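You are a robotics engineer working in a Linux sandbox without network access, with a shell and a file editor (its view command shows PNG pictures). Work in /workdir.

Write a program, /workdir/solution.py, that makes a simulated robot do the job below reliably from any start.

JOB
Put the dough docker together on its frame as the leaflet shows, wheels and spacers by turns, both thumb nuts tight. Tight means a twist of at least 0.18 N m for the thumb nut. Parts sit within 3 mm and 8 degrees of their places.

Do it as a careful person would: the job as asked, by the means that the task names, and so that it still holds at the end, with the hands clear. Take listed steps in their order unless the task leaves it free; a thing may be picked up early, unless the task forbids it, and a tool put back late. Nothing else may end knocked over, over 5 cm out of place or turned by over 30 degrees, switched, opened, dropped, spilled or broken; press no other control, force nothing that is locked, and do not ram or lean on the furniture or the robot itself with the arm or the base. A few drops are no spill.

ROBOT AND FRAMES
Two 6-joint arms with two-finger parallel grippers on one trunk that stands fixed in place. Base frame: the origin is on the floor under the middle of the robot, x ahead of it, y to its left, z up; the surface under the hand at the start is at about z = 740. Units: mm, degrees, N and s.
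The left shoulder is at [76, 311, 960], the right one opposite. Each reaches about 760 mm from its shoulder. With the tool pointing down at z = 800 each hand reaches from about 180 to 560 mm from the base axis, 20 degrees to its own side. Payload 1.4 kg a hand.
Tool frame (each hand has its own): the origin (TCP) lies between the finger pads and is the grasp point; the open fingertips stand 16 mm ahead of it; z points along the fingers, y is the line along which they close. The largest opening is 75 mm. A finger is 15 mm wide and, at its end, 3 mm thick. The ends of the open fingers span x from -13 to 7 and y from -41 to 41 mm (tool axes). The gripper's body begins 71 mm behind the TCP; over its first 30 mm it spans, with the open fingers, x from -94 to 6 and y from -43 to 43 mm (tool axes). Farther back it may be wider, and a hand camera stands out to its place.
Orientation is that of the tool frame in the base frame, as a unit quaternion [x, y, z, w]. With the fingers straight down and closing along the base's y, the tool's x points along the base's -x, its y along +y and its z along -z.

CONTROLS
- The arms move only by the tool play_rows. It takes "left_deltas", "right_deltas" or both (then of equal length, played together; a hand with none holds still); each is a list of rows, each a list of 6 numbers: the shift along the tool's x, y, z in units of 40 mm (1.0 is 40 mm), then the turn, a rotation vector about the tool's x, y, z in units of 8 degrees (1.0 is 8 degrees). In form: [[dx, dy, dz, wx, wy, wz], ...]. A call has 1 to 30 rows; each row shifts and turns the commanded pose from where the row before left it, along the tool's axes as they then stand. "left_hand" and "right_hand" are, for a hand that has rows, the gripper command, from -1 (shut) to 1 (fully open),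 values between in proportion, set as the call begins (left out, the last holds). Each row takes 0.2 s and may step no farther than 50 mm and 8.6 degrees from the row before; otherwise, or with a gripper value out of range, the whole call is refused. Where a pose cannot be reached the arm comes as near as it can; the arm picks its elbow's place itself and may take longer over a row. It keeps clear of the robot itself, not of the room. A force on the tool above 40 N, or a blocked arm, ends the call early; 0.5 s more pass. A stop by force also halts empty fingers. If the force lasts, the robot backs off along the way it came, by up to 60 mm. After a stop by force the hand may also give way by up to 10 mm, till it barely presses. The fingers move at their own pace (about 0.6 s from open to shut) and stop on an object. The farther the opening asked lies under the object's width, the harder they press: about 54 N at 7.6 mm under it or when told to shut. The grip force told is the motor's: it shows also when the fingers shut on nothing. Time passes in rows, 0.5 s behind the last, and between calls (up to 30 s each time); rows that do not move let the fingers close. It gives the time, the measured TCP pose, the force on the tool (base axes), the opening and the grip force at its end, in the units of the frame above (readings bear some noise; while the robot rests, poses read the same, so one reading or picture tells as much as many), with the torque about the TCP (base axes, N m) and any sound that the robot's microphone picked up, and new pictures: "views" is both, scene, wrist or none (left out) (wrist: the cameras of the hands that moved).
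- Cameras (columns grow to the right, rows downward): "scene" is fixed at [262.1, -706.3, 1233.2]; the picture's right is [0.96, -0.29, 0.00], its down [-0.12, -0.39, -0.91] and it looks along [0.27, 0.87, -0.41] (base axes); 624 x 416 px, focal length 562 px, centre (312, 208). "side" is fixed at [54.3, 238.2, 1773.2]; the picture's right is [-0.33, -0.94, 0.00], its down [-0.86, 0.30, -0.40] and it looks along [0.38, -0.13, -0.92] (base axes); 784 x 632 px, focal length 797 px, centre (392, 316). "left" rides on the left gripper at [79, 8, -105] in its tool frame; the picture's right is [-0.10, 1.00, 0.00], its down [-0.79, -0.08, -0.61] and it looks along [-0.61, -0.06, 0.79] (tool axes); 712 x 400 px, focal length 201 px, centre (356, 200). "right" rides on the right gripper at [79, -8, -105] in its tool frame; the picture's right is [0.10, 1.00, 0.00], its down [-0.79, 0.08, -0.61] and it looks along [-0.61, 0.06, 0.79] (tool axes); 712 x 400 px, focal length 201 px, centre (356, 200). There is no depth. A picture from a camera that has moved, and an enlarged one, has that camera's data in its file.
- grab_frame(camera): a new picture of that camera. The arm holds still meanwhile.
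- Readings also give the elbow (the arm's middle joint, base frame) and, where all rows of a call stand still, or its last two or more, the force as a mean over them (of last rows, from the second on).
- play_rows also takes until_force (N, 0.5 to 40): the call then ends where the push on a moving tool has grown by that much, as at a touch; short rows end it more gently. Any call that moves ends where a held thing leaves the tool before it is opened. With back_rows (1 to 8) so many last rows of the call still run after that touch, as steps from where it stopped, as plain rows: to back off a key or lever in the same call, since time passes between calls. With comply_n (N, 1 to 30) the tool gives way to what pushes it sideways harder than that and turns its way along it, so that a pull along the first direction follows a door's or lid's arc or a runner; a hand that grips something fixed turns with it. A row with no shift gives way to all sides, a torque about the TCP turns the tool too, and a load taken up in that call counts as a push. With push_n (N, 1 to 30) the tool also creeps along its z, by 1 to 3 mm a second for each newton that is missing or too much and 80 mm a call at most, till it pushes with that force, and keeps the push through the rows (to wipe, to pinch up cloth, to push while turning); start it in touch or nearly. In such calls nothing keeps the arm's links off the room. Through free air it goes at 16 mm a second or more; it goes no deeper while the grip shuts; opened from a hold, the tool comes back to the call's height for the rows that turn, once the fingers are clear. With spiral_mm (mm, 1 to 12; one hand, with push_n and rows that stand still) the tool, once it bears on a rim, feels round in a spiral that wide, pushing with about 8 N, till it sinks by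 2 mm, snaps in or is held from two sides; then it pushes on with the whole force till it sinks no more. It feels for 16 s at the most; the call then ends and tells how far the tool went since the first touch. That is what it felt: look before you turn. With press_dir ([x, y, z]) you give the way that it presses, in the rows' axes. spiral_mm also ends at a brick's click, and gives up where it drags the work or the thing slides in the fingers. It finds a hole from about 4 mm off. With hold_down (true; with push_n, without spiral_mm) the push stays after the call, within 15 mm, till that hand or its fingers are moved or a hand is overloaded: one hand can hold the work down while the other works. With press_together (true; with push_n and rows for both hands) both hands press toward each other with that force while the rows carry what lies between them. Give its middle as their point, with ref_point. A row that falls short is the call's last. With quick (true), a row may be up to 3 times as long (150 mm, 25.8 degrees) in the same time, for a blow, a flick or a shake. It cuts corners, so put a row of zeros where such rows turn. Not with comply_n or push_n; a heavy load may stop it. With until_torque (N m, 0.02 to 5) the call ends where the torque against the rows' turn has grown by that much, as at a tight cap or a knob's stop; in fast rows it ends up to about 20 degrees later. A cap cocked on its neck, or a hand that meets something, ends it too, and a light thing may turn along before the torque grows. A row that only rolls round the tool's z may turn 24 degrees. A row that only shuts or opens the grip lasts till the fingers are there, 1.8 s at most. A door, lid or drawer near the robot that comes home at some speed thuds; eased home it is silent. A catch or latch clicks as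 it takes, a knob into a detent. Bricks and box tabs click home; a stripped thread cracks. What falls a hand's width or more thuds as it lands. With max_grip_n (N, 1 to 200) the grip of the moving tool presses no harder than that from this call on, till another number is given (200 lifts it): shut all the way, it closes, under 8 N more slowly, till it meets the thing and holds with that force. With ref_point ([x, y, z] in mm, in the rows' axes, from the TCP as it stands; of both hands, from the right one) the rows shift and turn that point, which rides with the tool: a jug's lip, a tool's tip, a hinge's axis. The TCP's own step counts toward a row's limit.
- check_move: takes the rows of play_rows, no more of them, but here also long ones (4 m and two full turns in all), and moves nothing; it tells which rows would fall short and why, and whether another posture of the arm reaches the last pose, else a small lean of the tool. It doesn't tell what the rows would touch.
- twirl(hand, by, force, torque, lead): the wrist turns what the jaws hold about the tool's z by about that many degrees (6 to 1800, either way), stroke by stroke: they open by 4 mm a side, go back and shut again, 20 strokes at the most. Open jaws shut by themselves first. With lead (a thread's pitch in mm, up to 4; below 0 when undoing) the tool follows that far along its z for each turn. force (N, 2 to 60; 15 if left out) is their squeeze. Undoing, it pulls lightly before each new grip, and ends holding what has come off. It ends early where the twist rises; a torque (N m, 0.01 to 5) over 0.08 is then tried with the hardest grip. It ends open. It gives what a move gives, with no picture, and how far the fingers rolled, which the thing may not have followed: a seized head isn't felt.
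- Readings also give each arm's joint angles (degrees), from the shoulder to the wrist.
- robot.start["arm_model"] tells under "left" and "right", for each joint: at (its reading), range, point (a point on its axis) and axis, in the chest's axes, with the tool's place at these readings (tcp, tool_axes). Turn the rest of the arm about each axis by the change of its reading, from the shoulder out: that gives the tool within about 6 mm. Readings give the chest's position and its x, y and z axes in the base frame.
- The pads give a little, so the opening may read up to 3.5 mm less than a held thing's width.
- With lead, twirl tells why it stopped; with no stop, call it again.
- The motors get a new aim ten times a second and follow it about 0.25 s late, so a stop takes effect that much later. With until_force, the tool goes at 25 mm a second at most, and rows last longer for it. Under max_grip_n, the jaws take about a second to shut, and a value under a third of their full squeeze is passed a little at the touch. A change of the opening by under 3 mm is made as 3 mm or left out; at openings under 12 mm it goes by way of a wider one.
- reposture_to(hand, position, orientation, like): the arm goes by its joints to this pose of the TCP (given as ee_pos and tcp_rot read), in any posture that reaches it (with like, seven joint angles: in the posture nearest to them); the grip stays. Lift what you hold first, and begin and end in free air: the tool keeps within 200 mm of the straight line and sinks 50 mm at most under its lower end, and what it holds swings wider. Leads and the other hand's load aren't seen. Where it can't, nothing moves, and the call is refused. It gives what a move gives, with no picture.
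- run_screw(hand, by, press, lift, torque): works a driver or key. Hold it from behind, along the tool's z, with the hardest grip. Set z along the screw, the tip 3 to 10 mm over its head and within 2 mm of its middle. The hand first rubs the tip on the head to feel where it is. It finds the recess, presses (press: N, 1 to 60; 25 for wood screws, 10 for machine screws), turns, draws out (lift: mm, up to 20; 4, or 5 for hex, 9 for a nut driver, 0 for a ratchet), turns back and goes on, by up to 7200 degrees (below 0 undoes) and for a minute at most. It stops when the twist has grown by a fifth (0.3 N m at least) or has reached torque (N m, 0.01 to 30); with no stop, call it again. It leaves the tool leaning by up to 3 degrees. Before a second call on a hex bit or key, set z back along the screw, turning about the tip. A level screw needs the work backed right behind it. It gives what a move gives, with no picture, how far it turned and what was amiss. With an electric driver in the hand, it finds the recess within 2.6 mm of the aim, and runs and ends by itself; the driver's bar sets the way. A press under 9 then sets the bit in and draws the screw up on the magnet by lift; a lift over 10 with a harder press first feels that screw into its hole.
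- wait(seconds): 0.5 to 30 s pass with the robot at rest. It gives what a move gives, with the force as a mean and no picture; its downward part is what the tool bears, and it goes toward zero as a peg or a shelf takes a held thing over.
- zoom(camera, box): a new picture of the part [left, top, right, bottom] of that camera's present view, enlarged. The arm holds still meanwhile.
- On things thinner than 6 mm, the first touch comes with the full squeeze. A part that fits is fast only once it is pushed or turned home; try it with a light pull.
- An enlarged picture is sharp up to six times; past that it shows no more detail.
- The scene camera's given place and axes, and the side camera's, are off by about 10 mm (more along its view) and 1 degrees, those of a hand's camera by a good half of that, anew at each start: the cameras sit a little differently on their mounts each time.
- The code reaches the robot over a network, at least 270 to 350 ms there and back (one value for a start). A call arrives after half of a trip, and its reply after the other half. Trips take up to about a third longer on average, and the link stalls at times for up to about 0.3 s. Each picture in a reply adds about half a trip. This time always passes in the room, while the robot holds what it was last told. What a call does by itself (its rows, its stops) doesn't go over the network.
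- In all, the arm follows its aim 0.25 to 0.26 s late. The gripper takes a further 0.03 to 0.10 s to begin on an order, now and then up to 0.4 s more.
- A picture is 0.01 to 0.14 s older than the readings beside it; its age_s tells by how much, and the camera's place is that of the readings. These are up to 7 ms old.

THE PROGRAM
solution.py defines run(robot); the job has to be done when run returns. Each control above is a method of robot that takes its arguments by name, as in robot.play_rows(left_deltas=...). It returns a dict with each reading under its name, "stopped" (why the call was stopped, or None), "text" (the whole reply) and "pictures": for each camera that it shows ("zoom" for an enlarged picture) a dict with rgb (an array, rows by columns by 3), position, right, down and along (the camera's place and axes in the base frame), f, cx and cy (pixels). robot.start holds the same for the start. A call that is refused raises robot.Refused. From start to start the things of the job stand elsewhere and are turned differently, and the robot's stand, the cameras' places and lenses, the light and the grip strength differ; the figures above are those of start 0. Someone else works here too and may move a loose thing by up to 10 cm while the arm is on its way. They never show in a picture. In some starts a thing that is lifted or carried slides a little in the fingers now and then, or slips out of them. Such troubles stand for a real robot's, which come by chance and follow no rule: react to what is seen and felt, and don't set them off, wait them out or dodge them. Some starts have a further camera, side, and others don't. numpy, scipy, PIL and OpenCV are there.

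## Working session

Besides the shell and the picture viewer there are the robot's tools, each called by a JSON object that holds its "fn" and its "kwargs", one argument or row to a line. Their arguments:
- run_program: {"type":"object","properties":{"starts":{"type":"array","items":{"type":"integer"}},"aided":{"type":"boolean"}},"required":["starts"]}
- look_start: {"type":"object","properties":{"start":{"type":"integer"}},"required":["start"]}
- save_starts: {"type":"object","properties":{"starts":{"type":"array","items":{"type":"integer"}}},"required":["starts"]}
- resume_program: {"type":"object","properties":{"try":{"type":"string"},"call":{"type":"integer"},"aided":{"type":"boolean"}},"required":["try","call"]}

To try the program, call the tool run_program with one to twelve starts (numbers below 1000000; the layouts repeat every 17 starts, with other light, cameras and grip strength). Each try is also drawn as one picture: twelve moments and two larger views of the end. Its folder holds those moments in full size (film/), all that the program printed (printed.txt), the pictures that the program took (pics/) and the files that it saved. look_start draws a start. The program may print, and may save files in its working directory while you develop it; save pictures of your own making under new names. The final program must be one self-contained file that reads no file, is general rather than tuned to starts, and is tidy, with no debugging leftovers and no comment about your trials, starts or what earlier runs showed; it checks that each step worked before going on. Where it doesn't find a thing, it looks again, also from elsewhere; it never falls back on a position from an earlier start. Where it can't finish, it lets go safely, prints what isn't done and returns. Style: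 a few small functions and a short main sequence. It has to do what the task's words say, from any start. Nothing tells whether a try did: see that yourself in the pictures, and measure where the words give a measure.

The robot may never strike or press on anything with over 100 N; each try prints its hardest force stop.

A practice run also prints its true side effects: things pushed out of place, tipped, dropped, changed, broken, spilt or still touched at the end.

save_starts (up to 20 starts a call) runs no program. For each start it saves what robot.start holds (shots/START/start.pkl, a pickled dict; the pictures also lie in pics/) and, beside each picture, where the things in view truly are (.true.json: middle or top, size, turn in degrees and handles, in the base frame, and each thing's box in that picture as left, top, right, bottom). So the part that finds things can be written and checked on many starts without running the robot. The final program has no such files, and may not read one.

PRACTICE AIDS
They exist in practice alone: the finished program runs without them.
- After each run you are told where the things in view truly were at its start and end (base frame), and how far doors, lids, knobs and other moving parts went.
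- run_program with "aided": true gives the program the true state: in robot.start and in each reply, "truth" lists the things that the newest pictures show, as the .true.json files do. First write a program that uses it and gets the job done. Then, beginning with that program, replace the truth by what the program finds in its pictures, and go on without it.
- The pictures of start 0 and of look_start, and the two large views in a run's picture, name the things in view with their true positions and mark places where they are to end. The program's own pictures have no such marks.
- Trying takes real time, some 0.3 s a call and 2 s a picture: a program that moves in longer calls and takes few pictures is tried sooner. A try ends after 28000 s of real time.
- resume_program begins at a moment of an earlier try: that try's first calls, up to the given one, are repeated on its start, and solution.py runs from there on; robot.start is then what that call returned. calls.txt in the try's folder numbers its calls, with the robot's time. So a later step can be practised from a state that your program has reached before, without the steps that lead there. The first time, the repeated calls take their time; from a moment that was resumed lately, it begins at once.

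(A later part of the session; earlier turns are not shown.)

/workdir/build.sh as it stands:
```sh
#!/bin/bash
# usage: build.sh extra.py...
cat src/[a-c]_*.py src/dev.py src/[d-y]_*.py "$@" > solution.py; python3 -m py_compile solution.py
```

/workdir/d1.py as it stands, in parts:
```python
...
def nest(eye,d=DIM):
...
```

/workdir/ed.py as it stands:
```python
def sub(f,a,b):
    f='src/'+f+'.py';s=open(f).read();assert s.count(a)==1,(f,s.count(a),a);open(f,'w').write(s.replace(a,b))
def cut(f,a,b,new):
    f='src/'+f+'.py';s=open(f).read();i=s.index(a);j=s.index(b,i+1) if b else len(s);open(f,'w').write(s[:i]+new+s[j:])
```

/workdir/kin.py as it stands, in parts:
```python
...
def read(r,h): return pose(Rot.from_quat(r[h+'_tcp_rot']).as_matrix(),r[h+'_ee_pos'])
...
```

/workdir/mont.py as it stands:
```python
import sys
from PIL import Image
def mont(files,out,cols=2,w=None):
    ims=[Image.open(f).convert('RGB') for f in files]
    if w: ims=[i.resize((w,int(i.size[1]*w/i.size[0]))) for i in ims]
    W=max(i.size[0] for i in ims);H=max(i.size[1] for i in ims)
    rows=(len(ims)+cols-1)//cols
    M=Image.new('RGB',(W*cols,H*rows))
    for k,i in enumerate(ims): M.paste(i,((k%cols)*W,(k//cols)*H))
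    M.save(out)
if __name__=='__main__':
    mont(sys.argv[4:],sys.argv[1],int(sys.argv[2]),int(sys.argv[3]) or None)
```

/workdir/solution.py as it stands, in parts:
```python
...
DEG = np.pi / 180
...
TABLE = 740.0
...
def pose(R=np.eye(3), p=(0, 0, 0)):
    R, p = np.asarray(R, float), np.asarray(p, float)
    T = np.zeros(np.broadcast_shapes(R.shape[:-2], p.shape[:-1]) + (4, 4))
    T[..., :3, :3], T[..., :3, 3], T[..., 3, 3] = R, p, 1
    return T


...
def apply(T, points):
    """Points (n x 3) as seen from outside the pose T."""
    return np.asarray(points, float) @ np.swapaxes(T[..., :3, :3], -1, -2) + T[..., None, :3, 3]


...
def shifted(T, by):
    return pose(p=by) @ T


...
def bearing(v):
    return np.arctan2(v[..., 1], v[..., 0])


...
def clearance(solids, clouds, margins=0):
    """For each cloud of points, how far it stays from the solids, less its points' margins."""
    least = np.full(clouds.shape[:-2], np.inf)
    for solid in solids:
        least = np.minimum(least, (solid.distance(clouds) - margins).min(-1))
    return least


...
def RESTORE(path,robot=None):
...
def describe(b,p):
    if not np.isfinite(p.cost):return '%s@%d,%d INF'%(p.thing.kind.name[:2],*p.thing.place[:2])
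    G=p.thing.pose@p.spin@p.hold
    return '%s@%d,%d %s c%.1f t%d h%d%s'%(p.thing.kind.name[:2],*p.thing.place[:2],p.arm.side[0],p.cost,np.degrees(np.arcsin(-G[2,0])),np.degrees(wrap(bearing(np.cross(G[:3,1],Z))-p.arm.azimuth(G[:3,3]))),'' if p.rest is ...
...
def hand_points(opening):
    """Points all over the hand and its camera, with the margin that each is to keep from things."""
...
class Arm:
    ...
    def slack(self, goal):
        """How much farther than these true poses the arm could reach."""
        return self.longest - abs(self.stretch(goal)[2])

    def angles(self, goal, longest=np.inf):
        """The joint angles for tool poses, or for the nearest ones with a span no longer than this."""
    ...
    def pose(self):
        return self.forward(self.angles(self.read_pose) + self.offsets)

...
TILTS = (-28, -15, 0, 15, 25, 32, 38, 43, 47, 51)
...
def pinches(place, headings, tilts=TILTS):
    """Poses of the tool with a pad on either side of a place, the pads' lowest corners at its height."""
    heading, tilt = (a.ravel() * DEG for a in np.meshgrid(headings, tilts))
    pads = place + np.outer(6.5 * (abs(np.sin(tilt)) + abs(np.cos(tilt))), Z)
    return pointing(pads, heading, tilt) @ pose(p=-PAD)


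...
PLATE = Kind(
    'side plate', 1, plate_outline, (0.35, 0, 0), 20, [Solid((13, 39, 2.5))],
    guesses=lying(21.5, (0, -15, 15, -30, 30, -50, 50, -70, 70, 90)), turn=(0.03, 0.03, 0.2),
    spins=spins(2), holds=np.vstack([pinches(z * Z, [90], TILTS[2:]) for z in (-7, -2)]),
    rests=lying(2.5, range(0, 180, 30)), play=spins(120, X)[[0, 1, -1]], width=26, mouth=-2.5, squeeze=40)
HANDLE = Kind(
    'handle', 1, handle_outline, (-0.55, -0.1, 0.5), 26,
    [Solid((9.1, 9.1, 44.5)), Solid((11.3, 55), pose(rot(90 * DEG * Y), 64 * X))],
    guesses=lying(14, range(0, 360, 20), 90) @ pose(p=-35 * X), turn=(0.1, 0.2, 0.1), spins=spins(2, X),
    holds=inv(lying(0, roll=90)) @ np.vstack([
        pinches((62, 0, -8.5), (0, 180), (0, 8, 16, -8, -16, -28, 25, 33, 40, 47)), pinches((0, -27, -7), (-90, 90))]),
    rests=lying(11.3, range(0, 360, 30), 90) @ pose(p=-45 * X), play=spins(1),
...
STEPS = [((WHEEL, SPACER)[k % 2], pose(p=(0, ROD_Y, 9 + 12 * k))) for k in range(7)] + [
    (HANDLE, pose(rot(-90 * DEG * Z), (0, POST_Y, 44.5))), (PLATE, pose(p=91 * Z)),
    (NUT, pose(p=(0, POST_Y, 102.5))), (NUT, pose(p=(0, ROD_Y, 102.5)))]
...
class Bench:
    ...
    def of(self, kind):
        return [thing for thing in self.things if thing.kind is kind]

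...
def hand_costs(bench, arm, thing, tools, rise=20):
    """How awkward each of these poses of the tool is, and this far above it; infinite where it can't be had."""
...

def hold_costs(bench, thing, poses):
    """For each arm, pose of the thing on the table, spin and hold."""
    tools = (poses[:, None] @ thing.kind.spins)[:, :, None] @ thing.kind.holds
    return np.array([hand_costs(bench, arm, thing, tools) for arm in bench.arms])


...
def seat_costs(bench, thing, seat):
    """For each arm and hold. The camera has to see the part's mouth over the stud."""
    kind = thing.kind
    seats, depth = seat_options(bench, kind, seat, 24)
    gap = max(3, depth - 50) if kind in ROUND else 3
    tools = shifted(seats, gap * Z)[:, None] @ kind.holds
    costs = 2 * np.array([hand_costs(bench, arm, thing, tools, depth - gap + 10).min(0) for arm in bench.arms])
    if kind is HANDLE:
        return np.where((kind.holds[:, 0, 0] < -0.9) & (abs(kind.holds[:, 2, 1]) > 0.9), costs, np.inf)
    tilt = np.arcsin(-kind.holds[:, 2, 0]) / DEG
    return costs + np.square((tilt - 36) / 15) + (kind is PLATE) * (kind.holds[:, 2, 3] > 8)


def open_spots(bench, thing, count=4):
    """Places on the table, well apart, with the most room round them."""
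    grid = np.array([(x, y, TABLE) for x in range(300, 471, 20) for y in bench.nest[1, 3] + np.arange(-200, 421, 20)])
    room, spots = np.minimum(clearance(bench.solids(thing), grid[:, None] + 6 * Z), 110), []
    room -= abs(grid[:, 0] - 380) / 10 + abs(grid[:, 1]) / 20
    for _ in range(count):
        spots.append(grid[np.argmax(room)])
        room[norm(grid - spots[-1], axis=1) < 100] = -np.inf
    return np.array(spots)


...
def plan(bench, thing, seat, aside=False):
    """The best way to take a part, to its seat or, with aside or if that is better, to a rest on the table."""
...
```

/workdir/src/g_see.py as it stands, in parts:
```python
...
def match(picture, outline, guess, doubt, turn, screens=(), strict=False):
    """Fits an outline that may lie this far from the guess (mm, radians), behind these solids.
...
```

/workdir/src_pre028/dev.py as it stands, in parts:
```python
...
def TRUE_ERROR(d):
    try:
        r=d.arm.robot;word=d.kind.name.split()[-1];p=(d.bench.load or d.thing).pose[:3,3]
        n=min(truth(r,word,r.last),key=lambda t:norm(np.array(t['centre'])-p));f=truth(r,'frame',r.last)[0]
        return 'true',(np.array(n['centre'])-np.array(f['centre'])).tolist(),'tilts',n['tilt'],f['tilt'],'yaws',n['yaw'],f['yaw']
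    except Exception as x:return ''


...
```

```bash
cd /workdir; awk '/^plan si/{p=1} /^plan th/{p=0} p' runs/028_start21/log.txt | grep -v "^view" | sed -E "s/\('true', //; s/'tilts', //; s/'yaws', //" | awk '/measure/{m=$4;next} {print $0, m}' | cut -c1-175 | sed -n '1,18p;36,75p'
```

```text
plan si@496,319 l c6.3 t50 h83 t 700.10 
  identify side plate [496.02 319.86] 1.00 [491.15 321.09 758.62] 
  neighbour board 0.78 [ 0.56 -0.78 -5.5 ] 
  approach [-4.87  1.23  0.71] 3.19 cost 1.74 
  at hold [ 0.02 -0.06  0.94] 0.87
  width 25.00 0.87
  descent cost 1.43 gap 1 heading -87.61 0.85
  sight 0.79 [ 4.75 -2.45  1.25] [-0.79  0.44 -0.36] error [-7.18  4.81  6.03] miss [-2.19  2.09 -8.7 ] [-7.0, 5.0, 65.0], 2, 0, 90.0, -90.0) 0.94
  sight 0.87 [ 4.65 -2.6   1.08] [-0.61  0.4  -0.37] error [-7.19  4.99  6.19] miss [-2.29  2.09 -8.7 ] [-7.0, 5.0, 65.0], 2, 0, 90.0, -90.0) 0.94
  sight 0.84 [ 8.07 -1.56  0.38] [-0.49  0.47 -0.27] error [-0.97 -1.19  5.46] miss [2.34 0.19 0.72] [-1.0, -1.0, 65.0], 0, 0, 90.0, -90.0) 0.95
  sight 0.83 [ 9.91 -2.5   0.93] [-0.42  0.5  -0.21] error [-2.45  0.75 -0.12] miss [ 0.85 -1.   -3.19] [-2.0, 1.0, 59.0], 0, 0, 90.0, -90.0) 0.94
  sight 0.88 [11.78 -3.47  1.12] [-0.35  0.51 -0.14] error [-3.56 -0.02 13.74] miss [ 2.34 -1.46 11.12] [-3.0, 2.0, 73.0], 1, 0, 90.0, -90.0) 0.89
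  sight 0.75 [10.69 -3.39  1.03] [-0.42  0.5  -0.14] error [-5.83  5.13  1.52] miss [-1.29  0.74 -1.11] [-5.0, 5.0, 61.0], 1, 0, 90.0, -90.0) 0.92
  sight 0.76 [10.37 -5.16  1.32] [-0.42  0.47 -0.16] error [-5.72  2.74  1.65] miss [-1.28 -1.42 -0.79] [-5.0, 3.0, 61.0], 1, 0, 90.0, -90.0) 0.94
  sight 0.80 [ 8.24 -4.37  0.7 ] [-0.42  0.45 -0.19] error [-3.47  1.67  2.76] miss [-0.08 -0.37 -0.33] [-3.0, 2.0, 62.0], 0, 0, 90.0, -90.0) 0.94
  sight 0.79 [ 7.49 -4.    1.1 ] [-0.42  0.45 -0.19] error [-3.18  1.19  0.86] miss [-0.84 -0.23 -1.91] [-3.0, 1.0, 60.0], 1, 0, 90.0, -90.0) 0.96
  sight 0.76 [ 9.59 -3.89  1.37] [-0.46  0.41 -0.17] error [-6.08  2.    0.64] miss [-1.15  0.65 -2.3 ] [-6.0, 2.0, 60.0], 1, 0, 90.0, -90.0) 0.94
  sight 0.37 [ 5.77 -1.94 -1.36] [-0.41  0.38 -0.17] error [-4.77  3.4   0.86] miss [-0.66  1.16 -2.04] [-2.0, 1.0, 61.0], 0, 0, 90.0, -90.0) 0.95
  sight 0.77 [ 7.01 -4.24  0.29] [-0.41  0.49 -0.23] error [-5.27  3.72  3.11] miss [ 0.29 -0.41  0.47] [-5.0, 4.0, 62.0], 0, 0, 90.0, -90.0) 0.94
  sight 0.82 [ 7.94 -4.46  0.98] [-0.44  0.49 -0.24] error [-8.03  2.74 -0.12] miss [-0.31 -0.58 -1.42] [-7.0, 3.0, 59.0], 1, 0, 90.0, -90.0) 0.94
  sight 0.86 [ 9.27 -3.85  0.86] [-0.4   0.51 -0.23] error [-7.98  3.49  1.98] miss [ 0.28  0.36 -0.11] [-7.0, 4.0, 61.0], 0, 0, 90.0, -90.0) 0.95
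  sight 0.87 [ 7.62 -2.37  0.53] [-0.44  0.54 -0.22] error [-6.74  3.33 -0.23] miss [-0.41  0.63 -2.26] [-6.0, 4.0, 59.0], 0, 0, 90.0, -90.0) 0.96
TROUBLE the side plate would not go on its stud 0.96
plan si@490,315 l c9.6 t48 h86 t 882.80 0.96
  identify side plate [490.1 315.1] 0.99 [489.8  315.9  759.35] 0.96
  neighbour board 0.78 [-0.55 -0.67 -5.34] 0.96
  approach [-0.3   0.8   0.05] 0.96 cost 1.17 0.96
  at hold [ 0.21 -0.19  0.64] 0.89
  width 25.20 0.89
TROUBLE the side plate lies badly in the fingers 0.80
plan si@491,311 l c10.5 t32 h87 ->380,-1 y0 T0 t 905.10 0.80
  identify side plate [491.76 311.88] 1.00 [492.1  315.19 757.97] 0.80
  neighbour board 0.93 [ 0.87  1.   -6.35] 0.80
  approach [ 0.34  3.31 -0.95] 0.40 cost 0.91 0.80
  at hold [-1.77  0.32 -2.38] 0.98
  width 25.20 0.98
plan si@379,0 r c5.6 t47 h47 t 940.80 0.92
  identify side plate [379.61  -0.78] 1.00 [381.85   2.87 743.02] 0.92
  approach [ 2.24  3.64 -1.98] 0.62 cost 1.02 0.92
  at hold [-0.45  0.34  0.24] 0.94
  width 25.00 0.94
  identify side plate [492.58 324.52] 0.47 [492.42 329.73 761.96] arm
  identify side plate [ 726.   -162.28] 0.48 [ 710.83 -167.91  732.58] arm
  identify side plate [579.   143.72] 0.26 [593.   166.96 766.59] arm
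  identify side plate [ 630.   -336.28] 0.47 [ 613.68 -354.29  777.31] arm
  identify side plate [492.58 324.52] 0.32 [478.27 311.59 754.07] arm
  identify side plate [ 516.   -336.28] 0.44 [ 513.62 -340.84  771.43] arm
  identify side plate [471.   152.72] 0.25 [482.61 145.82 767.46] arm
  identify side plate [ 576.   -336.28] 0.63 [ 587.68 -345.49  793.2 ] arm
  identify side plate [492.58 324.52] 0.44 [481.38 317.4  752.37] arm
  identify side plate [ 501.   -336.28] 0.49 [ 477.93 -347.42  761.66] arm
  identify side plate [573.   143.72] 0.21 [588.24 166.19 766.02] arm
  identify side plate [459.   149.72] 0.30 [488.07 157.72 773.25] arm
  identify side plate [492.58 324.52] 0.58 [489.7  320.04 753.18] arm
  identify side plate [378.   -12.28] 0.89 [378.21  -1.29 743.68] arm
plan si@378,0 r c8.9 t46 h50 t 1004.40 arm
  identify side plate [378.59  -0.82] 0.99 [380.03   1.65 742.8 ] arm
  approach [ 1.44  2.47 -0.18] 1.48 cost 1.01 arm
```

```bash
cd /workdir; for s in 27 32; do echo == $s; awk '/CHECKPOINT step4/{p=1} p' runs/028_start$s/log.txt | cut -c1-150 | head -42; done
```

```text
== 27
CHECKPOINT step4 call 280 time 427.80
plan sp@614,50 l c3.6 t37 h24 t 427.80
  identify spacer [614.44  50.58] 0.81 [618.35  47.22 743.78]
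  neighbour handle 0.92 [ 2.14 -3.54 -2.25]
  approach [ 3.9  -3.36 -2.38] 0.98 cost 1.67
  measure spacer 0.20 [-5.53 -1.44  1.77] [0.84 0.25 0.  ]
TROUBLE the spacer is not where it should be
plan sp@618,47 l c3.1 t37 h24 t 449.40
  identify spacer [618.35  47.22] 0.62 [617.7   46.4  743.65]
TROUBLE a spacer is no longer where it was
view left (-25, 250, 1040, 22) ['spacer']
  identify spacer [612.    56.62] 0.92 [618.91  50.93 742.82]
  identify spacer [614.94  52.72] 0.98 [621.63  48.8  741.8 ]
  neighbour handle 0.92 [ 2.9   2.15 -3.19]
plan sp@621,48 l c2.9 t38 h24 t 468.00
  identify spacer [621.63  48.8 ] 0.84 [617.74  46.8  744.  ]
  neighbour handle 0.72 [ 0.24  0.64 -2.12]
  approach [-3.89 -1.99 -2.09] 0.43 cost 2.50
  measure spacer 0.14 [-1.23 -5.6  -1.37] [-30.51   0.41  -0.11]
TROUBLE the spacer is not where it should be
plan sp@617,46 l c3.9 t37 h24 t 483.40
  identify spacer [617.74  46.8 ] 0.48 [617.41  46.28 744.11]
TROUBLE a spacer is no longer where it was
view left (-25, 250, 1040, 22) ['spacer']
  identify spacer [612.    59.62] 0.93 [618.38  51.16 743.26]
plan sp@614,52 l c10.3 t31 h24 t 495.50
  identify spacer [614.96  52.69] 0.89 [618.84  47.84 744.27]
  neighbour handle 0.94 [-1.3  -2.18 -2.93]
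  approach [ 3.88 -4.86 -1.85] 0.58 cost 2.81
  measure spacer 0.39 [-1.39 -2.34  0.04] [ 0.52 -0.2  -0.  ]
TROUBLE the spacer is not where it should be
plan sp@618,47 l c3.5 t37 h24 t 512.30
  identify spacer [618.84  47.84] 0.84 [617.85  47.45 743.65]
  neighbour handle 0.78 [-1.11 -0.59 -2.15]
  approach [-0.99 -0.38 -2.41] 0.28 cost 2.03
  measure spacer 0.17 [-0.   -1.67  0.08] [ 0.23  0.03 -0.  ]
TROUBLE the spacer is not where it should be
plan sp@617,47 l c3.5 t38 h24 t 525.70
  identify spacer [617.85  47.45] 0.83 [618.08  46.94 743.64]
  neighbour handle 0.84 [-0.88 -0.25 -1.67]
  approach [ 0.23 -0.51 -2.38] 0.09 cost 1.67
  measure spacer 0.14 [-0.03 -0.33  0.01] [ 0.23 -0.3   0.  ]
== 32
CHECKPOINT step4 call 292 time 445.10
plan sp@552,-205 r c2.2 t38 h-25 t 445.10
  identify spacer [ 552.9  -205.38] 0.60 [ 560.02 -193.12  773.5 ]
TROUBLE a spacer is no longer where it was
view left (-25, 250, 1040, 22) ['spacer']
view left (-12, 430, 1000, 24) ['spacer']
view left (-12, 230, 1030, 0) ['spacer']
view right (-25, 250, 1040, 22) ['spacer']
view right (-12, 430, 1000, 24) ['spacer']
  identify spacer [597.   -18.01] 0.61 [596.67  -4.79 759.89]
view right (-12, 230, 1030, 0) ['spacer']
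view left (14, 330, 1020, 20) ['spacer']
view left (-38, 430, 1000, 18) ['spacer']
view left (-20, 480, 1040, 5) ['spacer']
view right (14, 330, 1020, 20) ['spacer']
  identify spacer [585.   -21.01] 0.40 [593.88 -23.41 749.87]
  identify spacer [ 660.   -105.01] 0.47 [656.83 -97.58 747.94]
view right (-38, 430, 1000, 18) ['spacer']
view right (-20, 480, 1040, 5) ['spacer']
plan ha@623,6 l c7.4 t30 h32 ->362,-6 y-120 T89 t 518.90
  identify handle [623.09   6.31] 0.91 [629.28   0.33 749.03]
  approach [ 6.19 -5.97 -2.66] 0.52 cost inf
view left (-25, 250, 1040, 22) ['spacer']
view left (-12, 430, 1000, 24) ['spacer']
view left (-12, 230, 1030, 0) ['spacer']
view right (-25, 250, 1040, 22) ['spacer']
  identify spacer [618.   -87.01] 0.84 [629.98 -81.75 748.67]
  identify spacer [633.07 -80.56] 0.81 [638.65 -80.3  742.55]
  neighbour handle 0.93 [ 1.71  0.16 -2.58]
TROUBLE no spacer was found where a hand can take it
view left (-25, 250, 1040, 22) ['spacer']
view left (-12, 430, 1000, 24) ['spacer']
view left (-12, 230, 1030, 0) ['spacer']
view right (-25, 250, 1040, 22) ['spacer']
  identify spacer [621.   -90.01] 0.87 [630.9  -81.76 747.78]
  identify spacer [632.96 -80.96] 0.81 [637.37 -80.81 743.48]
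  neighbour handle 0.93 [-0.11 -0.06 -1.99]
TROUBLE no spacer was found where a hand can take it
view left (-25, 250, 1040, 22) ['spacer']
view left (-12, 430, 1000, 24) ['spacer']
view left (-12, 230, 1030, 0) ['spacer']
view right (-25, 250, 1040, 22) ['spacer']
```

```bash
cd /workdir; ls runs/028_start27/v*.jpg | tail -32 | xargs -n1 basename | tr '\n' ' '; echo; ls runs/028_start32/v*.jpg | tail -22 | xargs -n1 basename | tr '\n' ' '; grep -n "^plan sp@552" -B3 -A3 runs/028_start32/log.txt | cut -c1-150; grep -E "identify (spacer|handle)" runs/028_start32/log.txt | head -12
```

```text
v074_m_space.jpg v075_id_wheel.jpg v076_m_wheel.jpg v077_m_wheel.jpg v078_m_wheel.jpg v079_tips.jpg v080_tips.jpg v081_m_wheel.jpg v082_tips.jpg v083_m_wheel.jpg v084_tips.jpg v085_m_wheel.jpg v086_tips.jpg v087_m_wheel.jpg v088_tips.jpg v089_tips.jpg v090_m_wheel.jpg v091_id_space.jpg v092_m_space.jpg v093_id_space.jpg v094_id_space.jpg v095_id_space.jpg v096_id_space.jpg v097_m_space.jpg v098_id_space.jpg v099_id_space.jpg v100_id_space.jpg v101_m_space.jpg v102_id_space.jpg v103_m_space.jpg v104_id_space.jpg v105_m_space.jpg 
v089_tips.jpg v090_m_wheel.jpg v091_tips.jpg v092_m_wheel.jpg v093_tips.jpg v094_tips.jpg v095_m_wheel.jpg v096_id_space.jpg v097_id_space.jpg v098_id_space.jpg v099_id_space.jpg v100_id_handl.jpg v101_id_space.jpg v102_id_space.jpg v103_id_space.jpg v104_id_space.jpg v105_id_space.jpg v106_id_space.jpg v107_id_space.jpg v108_id_space.jpg v109_id_space.jpg v110_id_space.jpg 188-  found [ 0.27  0.09 -0.  ] 56.58 for 56.50 0.18
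189-SEATED wheel t 445.10
190-CHECKPOINT step4 call 292 time 445.10
191:plan sp@552,-205 r c2.2 t38 h-25 t 445.10
192-  identify spacer [ 552.9  -205.38] 0.60 [ 560.02 -193.12  773.5 ]
193-TROUBLE a spacer is no longer where it was
194-view left (-25, 250, 1040, 22) ['spacer']
  identify handle [624.    -0.01] 0.78 [635.14  -0.47 741.84]
  identify handle [636.   -72.01] 0.83 [634.54  -0.03 742.18]
  identify spacer [516.    71.99] 0.99 [528.14  65.91 738.15]
  identify spacer [ 549.   -189.01] 0.97 [ 558.85 -209.94  732.66]
  identify spacer [ 549.   -210.01] 0.99 [ 556.56 -205.52  742.83]
  identify spacer [ 549.   -210.01] 1.00 [ 554.49 -208.38  744.65]
  identify spacer [675.    -3.01] 0.54 [669.99   1.27 746.3 ]
  identify spacer [ 543.   -213.01] 1.00 [ 554.16 -204.95  740.66]
  identify spacer [ 546.   -213.01] 1.00 [ 553.78 -208.8   741.05]
  identify spacer [520.92  69.75] 0.99 [524.5   65.12 743.28]
  identify spacer [ 547.57 -193.86] 1.00 [ 554.43 -207.11  744.09]
  identify spacer [ 554.46 -207.  ] 0.99 [ 554.33 -206.82  743.39]
```

```bash
cd /workdir; python3 mont.py a.png 3 620 runs/028_start27/v{091,092,094,097}*.jpg runs/028_start32/v{096,097,100,101,102}*.jpg
```

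```text
(no output)
```

View /workdir/a.png

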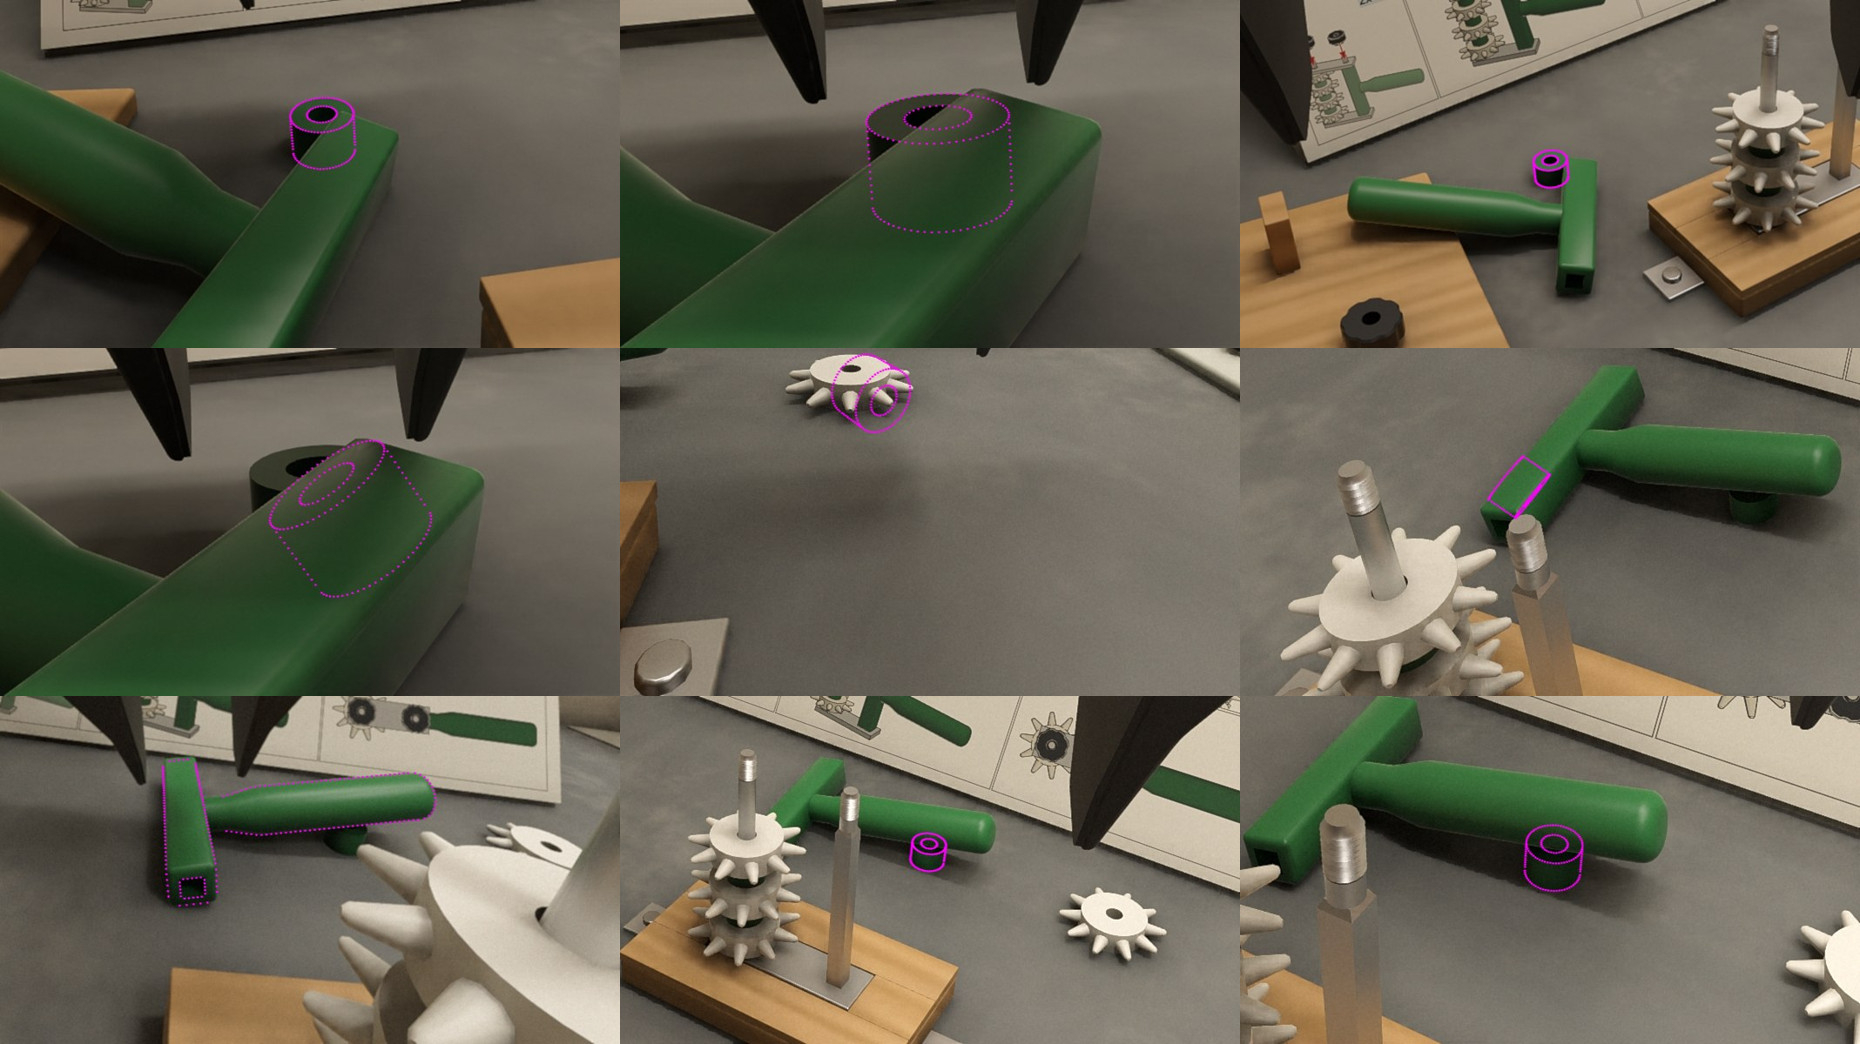

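```bash
cd /workdir; cat > t42.py <<'EOF'
exec(open('/workdir/solution.py').read())
import sys
def why(b,arm,thing,T):
    q=arm.angles(T)-arm.offsets;j=np.minimum(q-arm.limits[0],arm.limits[1]-q)
    p,m=hand_points(thing.kind.opening);c=apply(T,p)
    gaps=[(clearance(t.solids,c,m),t.kind.name[:4]) for t in b.things if t is not thing]+[(clearance(b.bounds,c,m),'bnd'),((c[:,2]-TABLE-m).min(),'tab')]
    g=min(gaps);return 'sl%4d j%d:%3d g%4.1f %s'%(arm.slack(T),np.argmin(j),np.degrees(j.min()),*g)
if __name__=='__main__':
  b=RESTORE(sys.argv[1]);h=b.of(HANDLE)[0];print(b.nest[:3,3],h.pose)
  for t in b.things:print(t.kind.name,t.place,t.loose)
  h.pose=shifted(h.pose,[float(x) for x in sys.argv[2:5]])
  for arm in b.arms:
    for s,spin in enumerate(HANDLE.spins):
        for k,hold in enumerate(HANDLE.holds):
            T=h.pose@spin@hold
            if T[2,2]<0 and arm.slack(T)>-15:print(arm.side[0],s,k,'t%d h%d'%(np.degrees(np.arcsin(-T[2,0])),np.degrees(bearing(np.cross(T[:3,1],Z)))),why(b,arm,h,T),hand_costs(b,arm,h,T[None]))
EOF
python3 t42.py runs/028_start32/cp_step4.pkl 6 -6 -2
```

```text
[505.85 -65.01 759.  ] [[  0.07   0.01  -1.   623.09]
 [ -0.98   0.18  -0.06   6.31]
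 [  0.18   0.98   0.02 751.69]
 [  0.     0.     0.     1.  ]]
frame [505.85 -65.01 759.  ] False
leaflet [703.25 -53.51 740.66] False
board [412.69 251.45 750.13] False
handle [623.09   6.31 751.69] True
wheel [506.01 -39.01 792.06] False
wheel [506.01 -39.01 815.92] False
wheel [506.01 -39.01 768.04] False
spacer [506.01 -39.01 779.37] False
thumb nut [440.88 112.83 749.7 ] True
thumb nut [388.52  69.07 749.66] True
side plate [367.36 304.96 760.58] True
wheel [ 633.12 -179.91  746.02] True
spacer [ 552.9  -205.38  746.03] True
spacer [506.01 -39.01 804.44] False
l 0 20 t-26 h-176 sl  53 j5:-23 g-8.4 whee [inf]
l 0 22 t-13 h-176 sl  16 j5:-25 g-7.1 spac [inf]
l 0 31 t30 h3 sl   9 j2: 38 g-2.6 whee [inf]
l 0 33 t35 h3 sl  28 j1: 50 g-2.7 whee [inf]
l 0 35 t40 h3 sl  44 j1: 53 g-1.1 whee [inf]
l 0 37 t44 h3 sl  55 j1: 54 g-3.6 fram [inf]
l 0 39 t48 h3 sl  65 j1: 55 g-8.7 fram [inf]
r 0 20 t-26 h-176 sl  25 j5:-32 g-8.4 whee [inf]
r 0 33 t35 h3 sl  -4 j2: 13 g-2.7 whee [inf]
r 0 35 t40 h3 sl  13 j2: 42 g-1.1 whee [inf]
r 0 37 t44 h3 sl  28 j1: 48 g-3.6 fram [inf]
r 0 39 t48 h3 sl  41 j1: 50 g-8.7 fram [inf]
```

```bash
cd /workdir; cat > tw.py <<'EOF'
import re,sys,glob
for d in sorted(glob.glob('runs/'+sys.argv[1])):
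    print('==',d[5:]);cur=[]
    for l in open(d+'/log.txt'):
        if 'sweep' in l:cur=[];side=l.split()[1]
        m=re.match(r'   turned (\d+) ([\d.]+) \[(.*?)\] \[(.*?)\]',l)
        if m:cur.append((int(m[1]),float(m[2]),float(m[4].split(',')[2])))
        if l.startswith('TIGHT'):
            n=int(sys.argv[2]);print(' ',side[0],len(cur),' '.join(('|' if r==1 else '')+'%d'%round(t*100) for r,o,t in cur[-n:]))
EOF
python3 tw.py '028_*' 44
```

```text
== 028_start17
  l 125 8 7 6 9 6 7 6 3 10 12 7 4 9 8 |6 6 7 7 4 5 4 9 7 11 11 9 3 4 8 3 |7 7 9 -10 12 6 4 8 18 27 38 56 48 81
  l 145 7 8 12 4 10 3 6 5 8 |10 2 5 10 5 8 5 10 5 8 5 10 11 10 15 6 |12 28 25 29 27 45 21 25 35 28 46 30 32 45 42 52 |51 46 48
  l 3 |44 75 96
== 028_start18
  r 138 |7 8 4 1 10 5 6 7 7 12 7 9 6 5 7 2 |10 8 5 3 5 0 5 7 8 5 3 11 3 10 8 9 |5 6 6 10 9 19 13 39 30 54 44 77
  r 126 8 10 7 7 8 8 5 8 7 12 10 6 4 |5 6 5 6 10 4 9 8 9 13 13 17 14 18 11 15 |21 20 23 24 40 32 43 43 30 38 41 34 41 44 49
  r 2 |53 101
== 028_start19
  r 126 6 7 5 6 10 7 6 6 10 6 6 8 9 |7 6 11 7 9 6 6 8 5 9 4 6 7 4 7 2 |6 5 8 5 8 10 8 10 28 39 47 35 43 62 82
  r 116 7 8 11 5 8 7 5 11 |4 3 6 7 7 5 -1 9 5 9 9 11 11 11 23 2 |13 23 20 26 34 29 35 28 27 29 33 43 41 37 38 53 |42 45 44 50
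  r 10 |51 42 48 67 74 62 35 27 73 100
== 028_start21
  r 124 1 9 11 13 7 9 8 13 9 13 2 11 10 7 7 |7 11 8 9 7 10 10 10 9 7 8 9 5 5 11 8 |6 7 6 7 5 12 12 18 21 44 52 41 64
  r 103 11 5 7 9 9 8 |8 1 9 7 3 9 16 8 10 9 3 9 8 7 13 14 |12 13 21 23 19 23 29 23 39 25 24 37 32 32 45 54 |42 43 46 46 32 47
  r 2 |61 85
== 028_start22
  r 99 9 -1 1 8 7 13 6 5 9 9 |3 9 8 5 9 10 5 7 10 4 7 6 8 7 6 7 |8 8 4 8 9 7 7 11 30 27 43 36 44 35 15 46 |49 69
  r 133 11 10 0 10 11 10 |6 7 8 8 6 6 8 8 7 3 9 15 15 15 14 15 |12 24 29 25 32 25 31 32 37 24 24 31 45 34 38 41 |40 40 51 52 59 48
  r 41 |28 58 55 45 28 7 50 66 42 39 22 47 52 45 38 13 |25 25 54 60 46 28 24 50 55 50 33 14 50 56 53 35 |27 12 51 53 48 30 13 56 66
== 028_start24
  r 103 8 8 7 |6 9 5 10 8 9 4 7 7 8 9 9 8 8 4 2 |8 3 5 12 12 7 9 11 4 9 8 8 9 11 7 3 |7 7 9 18 25 26 49 30 67
  r 87 9 -1 6 1 |9 8 7 6 8 5 5 8 6 9 10 4 12 5 6 7 |9 10 8 10 8 8 9 11 4 10 8 6 10 9 7 8 |9 8 12 8 12 28 32 78
  r 5 |65 51 37 74 84
== 028_start27
== 028_start28
== 028_start30
  r 128 6 6 7 6 13 8 5 8 3 1 8 |7 9 10 8 14 10 7 9 5 7 8 4 8 6 8 8 |10 5 8 9 12 9 15 20 21 19 37 31 20 33 41 51 |72
  r 128 10 5 4 13 11 5 9 11 5 5 9 |6 12 7 4 8 10 8 9 0 5 6 8 20 12 12 23 |22 24 28 31 31 32 35 34 48 40 44 39 56 33 43 59 |46
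  r 1 |73
== 028_start31
  r 110 6 6 8 7 6 4 5 10 6 9 9 7 7 4 |7 7 8 6 5 5 3 10 7 8 5 -2 5 6 5 2 |9 6 6 6 17 15 25 22 37 48 34 46 53 81
  r 128 10 6 5 6 5 0 5 10 8 10 6 |5 6 8 7 7 4 9 5 6 5 15 14 13 14 18 24 |33 23 37 30 33 29 27 39 48 37 43 43 40 34 44 44 |56
  r 20 |31 29 51 79 69 41 31 38 61 73 55 44 37 72 69 46 |50 37 32 70
== 028_start32
== 028_start33
  r 127 9 8 -5 6 2 6 8 6 2 9 2 5 |5 5 6 0 7 6 10 5 5 11 7 3 4 3 5 6 |6 5 9 10 6 9 11 15 29 39 22 25 36 45 42 71
  r 132 8 9 3 8 6 3 8 |5 5 4 5 9 10 3 10 6 11 12 8 14 11 17 18 |25 22 21 27 26 27 32 31 20 28 26 30 36 49 49 54 |42 46 42 49 46
  r 1 |85
```

```bash
cd /workdir; awk '/not to be seen in its place/{p=1} p' runs/028_start28/log.txt | cut -c1-120 | head -50; grep -B12 -A14 STOPPED runs/028_start28/log.txt | cut -c1-170
```

```text
TROUBLE the side plate is not to be seen in its place
view left (-25, 250, 1040, 22) ['side plate']
  identify side plate [481.99 308.67] 0.44 [491.09 316.87 748.67]
  identify side plate [ 486.  -303.2] 0.60 [ 462.32 -321.6   769.1 ]
  identify side plate [ 615.  -303.2] 0.55 [ 602.11 -326.66  779.48]
  identify side plate [ 708.  -111.2] 0.51 [ 684.84 -115.    738.87]
view left (-12, 430, 1000, 24) ['side plate']
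  identify side plate [481.99 308.67] 0.21 [489.34 306.74 776.23]
  identify side plate [ 498.  -303.2] 0.41 [ 495.17 -308.29  777.96]
  identify side plate [ 558.  -303.2] 0.45 [ 550.11 -316.12  784.95]
  identify side plate [564.  137.8] 0.39 [558.04 169.08 737.77]
view left (-12, 230, 1030, 0) ['side plate']
  identify side plate [481.99 308.67] 0.38 [483.27 319.19 746.45]
  identify side plate [ 483.  -303.2] 0.48 [ 466.25 -328.39  760.14]
  identify side plate [561.  140.8] 0.41 [552.35 173.28 741.8 ]
  identify side plate [594.  134.8] 0.26 [581.44 148.76 746.17]
view right (-25, 250, 1040, 22) ['side plate']
  identify side plate [481.99 308.67] 0.65 [485.27 298.03 748.37]
  identify side plate [468.  110.8] 0.65 [468.44 144.47 769.62]
  identify side plate [585.  107.8] 0.39 [609.3   82.16 731.63]
  identify side plate [414.  122.8] 0.55 [446.08 123.12 778.86]
view right (-12, 430, 1000, 24) ['side plate']
  identify side plate [481.99 308.67] 0.47 [483.73 301.61 748.14]
  identify side plate [555.  110.8] 0.92 [548.58 122.04 767.36]
  identify side plate [558.62 143.03] 0.41 [557.51 169.18 746.34]
TROUBLE no side plate was found where a hand can take it
view left (-25, 250, 1040, 22) ['side plate']
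  identify side plate [481.99 308.67] 0.44 [482.21 315.92 759.02]
  identify side plate [ 483.  -303.2] 0.60 [ 457.56 -322.13  769.68]
  identify side plate [ 708.  -108.2] 0.50 [ 702.49 -115.37  767.26]
  identify side plate [ 615.  -303.2] 0.60 [ 603.64 -326.91  773.48]
view left (-12, 430, 1000, 24) ['side plate']
  identify side plate [481.99 308.67] 0.21 [488.12 307.02 776.65]
  identify side plate [ 495.  -303.2] 0.47 [ 495.9  -323.21  770.21]
  identify side plate [ 555.  -303.2] 0.47 [ 546.14 -307.89  789.31]
  identify side plate [564.  137.8] 0.41 [556.72 169.67 739.08]
view left (-12, 230, 1030, 0) ['side plate']
  identify side plate [481.99 308.67] 0.41 [482.62 316.96 756.96]
  identify side plate [ 483.  -303.2] 0.47 [ 465.05 -325.43  762.  ]
  identify side plate [ 549.  -303.2] 0.47 [ 541.83 -322.43  774.24]
  identify side plate [561.  137.8] 0.37 [544.69 174.8  748.24]
view right (-25, 250, 1040, 22) ['side plate']
  identify side plate [481.99 308.67] 0.64 [481.76 299.41 749.49]
  identify side plate [468.  110.8] 0.58 [467.85 143.23 768.27]
  identify side plate [588.  110.8] 0.50 [625.95 102.84 706.93]
  identify side plate [414.  122.8] 0.60 [433.16 136.22 777.92]
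view right (-12, 430, 1000, 24) ['side plate']
  identify side plate [481.99 308.67] 0.45 [484.26 300.37 749.74]
  identify side plate [555.  113.8] 0.63 [553.02 127.37 755.62]
  identify side plate [480.  107.8] 0.63 [479.32 137.74 771.93]
  measure wheel 0.87 [ 0.43  0.39 -0.08] [ 0.03  0.03 -0.09]
  sight 0.94 [-1.72 -1.95  0.46] [-0.2   0.08  0.01] error [1.35 0.09 4.15] miss [ 0.96 -0.16  0.21] ('true', [1.0, 26.0, 67.0], 'tilts', 0, 0, 'yaws', -108.0, -90.0)
  measure wheel 0.87 [ 0.24  0.41 -0.56] [ 0.04 -0.01  0.13]
  sight 0.93 [-1.2  -1.76  0.08] [-0.19  0.09 -0.01] error [-0.29 -0.07  4.81] miss [0.11 0.16 0.45] ('true', [0.0, 26.0, 67.0], 'tilts', 0, 0, 'yaws', -108.0, -90.0)
  peck [-0.53 -0.05 -5.92]
  lower 13 0 [  0.14   0.33 -10.92] [  3.33  -0.45 -12.55] [0.3, -0.5, 1.4]
  measure wheel 0.88 [ 0.33  0.45 -0.33] [ 0.18 -0.01  0.  ]
  sight 0.92 [-0.79 -0.5   1.08] [-0.23  0.06 -0.07] error [  0.17   0.72 -12.02] miss [ 0.83  1.6  -4.05] ('true', [0.0, 27.0, 50.0], 'tilts', 0, 0, 'yaws', -108.0, -90.
  lower 13 1 [  0.17   0.72 -12.02] [  1.33   0.25 -13.66] [0.3, -0.1, 0.6]
  lower 13 2 [ -0.17   1.21 -10.24] [  0.21   0.42 -13.91] [0.2, -0.3, 0.4]
  lower 13 3 [  0.11   1.8  -11.54] [  0.36   1.18 -14.69] [-1.6, 0.2, -0.8]
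  down 29.49 [  0.32   0.73 -30.76] [-4.1, 1.7, 0.4]
  STOPPED play_rows stopped in row 4 (left hand): the held thing left the tool; the commanded pose is now the measured one
  sight 0.87 [-0.18 -0.01  0.6 ] [-0.23  0.13 -0.1 ] miss [ 0.39  0.19 -0.15] ('true', [1.0, 27.0, -42.0], 'tilts', 0, 0, 'yaws', -108.0, -90.0)
  measure wheel 0.88 [0.13 0.61 0.09] [ 0.01  0.08 -0.22]
  found [0.13 0.61 0.  ] 104.40 for 104.50 0.08
SEATED wheel t 157.50
CHECKPOINT step0 call 120 time 157.50
plan sp@426,-20 l c2.2 t38 h-19 t 157.50
  identify spacer [426.25 -20.68] 0.99 [423.54 -24.86 746.54]
  neighbour thumb nut 0.87 [-3.42 -3.3   0.99]
  approach [-2.7  -4.18  0.49] 0.31 cost 0.93
  measure spacer 0.99 [-0.76  0.45  0.12] [0.14 0.27 0.  ]
  at hold [-0.26  0.51 -0.16]
  width 17.40
  measure spacer 1.00 [-0.01  2.46 -0.66] [-0.23  0.15 -0.  ]
  descent cost 0.93 gap 1.00 heading -35.52
```

```bash
cd /workdir; cat > /tmp/e4.py <<'EOF'
from ed import *
# plate holds nearer its end, handle holds askew
sub('f_kinds',"holds=np.vstack([pinches(z * Z, [90], TILTS[2:]) for z in (-7, -2)]),","holds=np.vstack([pinches(p, [90], TILTS[3:]) for p in (-7 * Z, -2 * Z, (0, -11, -6))]),")
sub('f_kinds',"pinches((62, 0, -8.5), (0, 180), (0, 8, 16, -8, -16, -28, 25, 33, 40, 47)), pinches((0, -27, -7), (-90, 90))]),",
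 "pinches((62, 0, -8.5), (0, 180), (0, 8, 16, -8, -16, -28, 25, 33, 40, 47)), pinches((0, -27, -7), (-90, 90)),\n        pinches((0, -29, -7), (-105, -75, 75, 105), TILTS[5:])]),")
cut('h_plan',"    tools = shifted(seats, gap * Z)[:, None] @ kind.holds\n","def open_spots",'''    tools = shifted(seats, gap * Z)[:, None] @ kind.holds
    costs = np.array([2 * hand_costs(bench, arm, thing, tools, depth - gap + 10) + strain(arm, tools)
                      for arm in bench.arms]).min(1)
    if kind is HANDLE:
        return np.where((kind.holds[:, 0, 0] < -0.9) & (abs(kind.holds[:, 2, 1]) > 0.9), costs, np.inf)
    tilt = np.arcsin(-kind.holds[:, 2, 0]) / DEG
    return costs + np.square((tilt - 36) / 15) + (kind is PLATE) * (1.0 * (kind.holds[:, 2, 3] > 8) + abs(kind.holds[:, 1, 3]) / 15)


''')
sub('h_plan','''def hold_costs(''','''def strain(arm, tools):
    """A cost for poses that leave the arm little reach to spare for lining a part up."""
    return np.maximum(0, 20 - arm.slack(tools)) / 4


def hold_costs(''')
EOF
python3 /tmp/e4.py; ./build.sh src/z_run.py; python3 - <<'EOF'
exec(open('/workdir/solution.py').read())
print(PLATE.holds[:,:3,3])
for s in (24,28,21,19,33):
    b=RESTORE(f'/workdir/runs/028_start{s}/cp_step7.pkl');t=b.of(PLATE)[0];seat=STEPS[8][1]
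    print(s,seat_costs(b,t,seat).round(1));p=plan(b,t,seat);print(describe(b,p),p.hold[:3,3])
    b=RESTORE(f'/workdir/runs/028_start{s}/cp_step6.pkl');t=b.of(HANDLE)[0];c=seat_costs(b,t,STEPS[7][1]);print('  handle',c[np.isfinite(c)])
EOF
```

```text
[[ -0.    -3.26   7.33]
 [ -0.    -4.32   7.35]
 [ -0.    -4.98   7.1 ]
 [ -0.    -5.49   6.72]
 [ -0.    -5.87   6.28]
 [ -0.    -6.14   5.86]
 [ -0.    -6.38   5.38]
 [ -0.    -3.26  12.33]
 [ -0.    -4.32  12.35]
 [ -0.    -4.98  12.1 ]
 [ -0.    -5.49  11.72]
 [ -0.    -5.87  11.28]
 [ -0.    -6.14  10.86]
 [ -0.    -6.38  10.38]
 [ -0.   -14.26   8.33]
 [ -0.   -15.32   8.35]
 [ -0.   -15.98   8.1 ]
 [ -0.   -16.49   7.72]
 [ -0.   -16.87   7.28]
 [ -0.   -17.14   6.86]
 [ -0.   -17.38   6.38]]
24 [[ inf  inf  inf 12.4  4.3  3.   3.2  inf  inf  inf  inf  5.5  3.8  3.9  inf  inf  inf  8.6  3.8  3.7  4. ]
 [ inf  3.9  2.4  2.2  2.3  2.6  3.   inf  5.2  3.1  2.8  2.9  3.2  3.6  inf  4.8  3.8  2.6  2.7  3.   3.4]]
si@440,330 l c4.1 t47 h86 [-0.   -6.14  5.86]
  handle [1.23 1.46]
28 [[ inf  inf  inf  inf  5.8  3.3  3.4  inf  inf  inf  inf  7.1  4.2  4.1  inf  inf  inf 11.2  5.4  4.   4.1]
 [ inf  inf  inf  inf  5.8  3.5  3.6  inf  inf  inf  inf  7.   4.4  4.2  inf  inf  inf 10.1  5.3  3.8  3.9]]
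si@487,304 l c4.8 t47 h-89 [-0.   -6.14  5.86]
  handle [1.34 1.65 2.16]
21 [[ inf  inf  inf  inf  inf 12.4  6.3  inf  inf  inf  inf  inf  inf  7.4  inf  inf  inf  inf  inf  9.6  5.8]
 [ inf  inf  inf  inf  9.4  6.3  4.7  inf  inf  inf  inf 11.5  7.6  5.7  inf  inf  inf  inf  8.8  6.4  4.9]]
si@496,319 l c8.8 t50 h83 [-0.   -6.38 10.38]
  handle [1.32 1.54]
19 [[inf inf inf 5.7 2.7 2.7 3.  inf inf inf 7.  3.5 3.4 3.7 inf inf inf 4.7 3.4 3.5 3.8]
 [7.2 2.8 2.1 2.  2.1 2.4 2.9 8.6 3.5 2.8 2.6 2.8 3.  3.5 7.1 4.2 3.6 2.4 2.6 2.9 3.3]]
si@512,291 l c3.8 t43 h86 [-0.   -5.87  6.28]
  handle [1.59]
33 [[ inf  inf  inf  3.8  2.5  2.6  2.9  inf  inf  inf  5.   3.3  3.3  3.6  inf  inf 11.   3.5  3.2  3.4  3.7]
 [ 8.5  2.9  2.1  2.   2.1  2.4  2.9 10.1  3.6  2.8  2.6  2.8  3.1  3.5  8.1  4.3  3.6  2.4  2.6  2.9  3.3]]
si@385,234 l c3.5 t43 h-77 [-0.   -5.87  6.28]
  handle [1.38 1.71]
```

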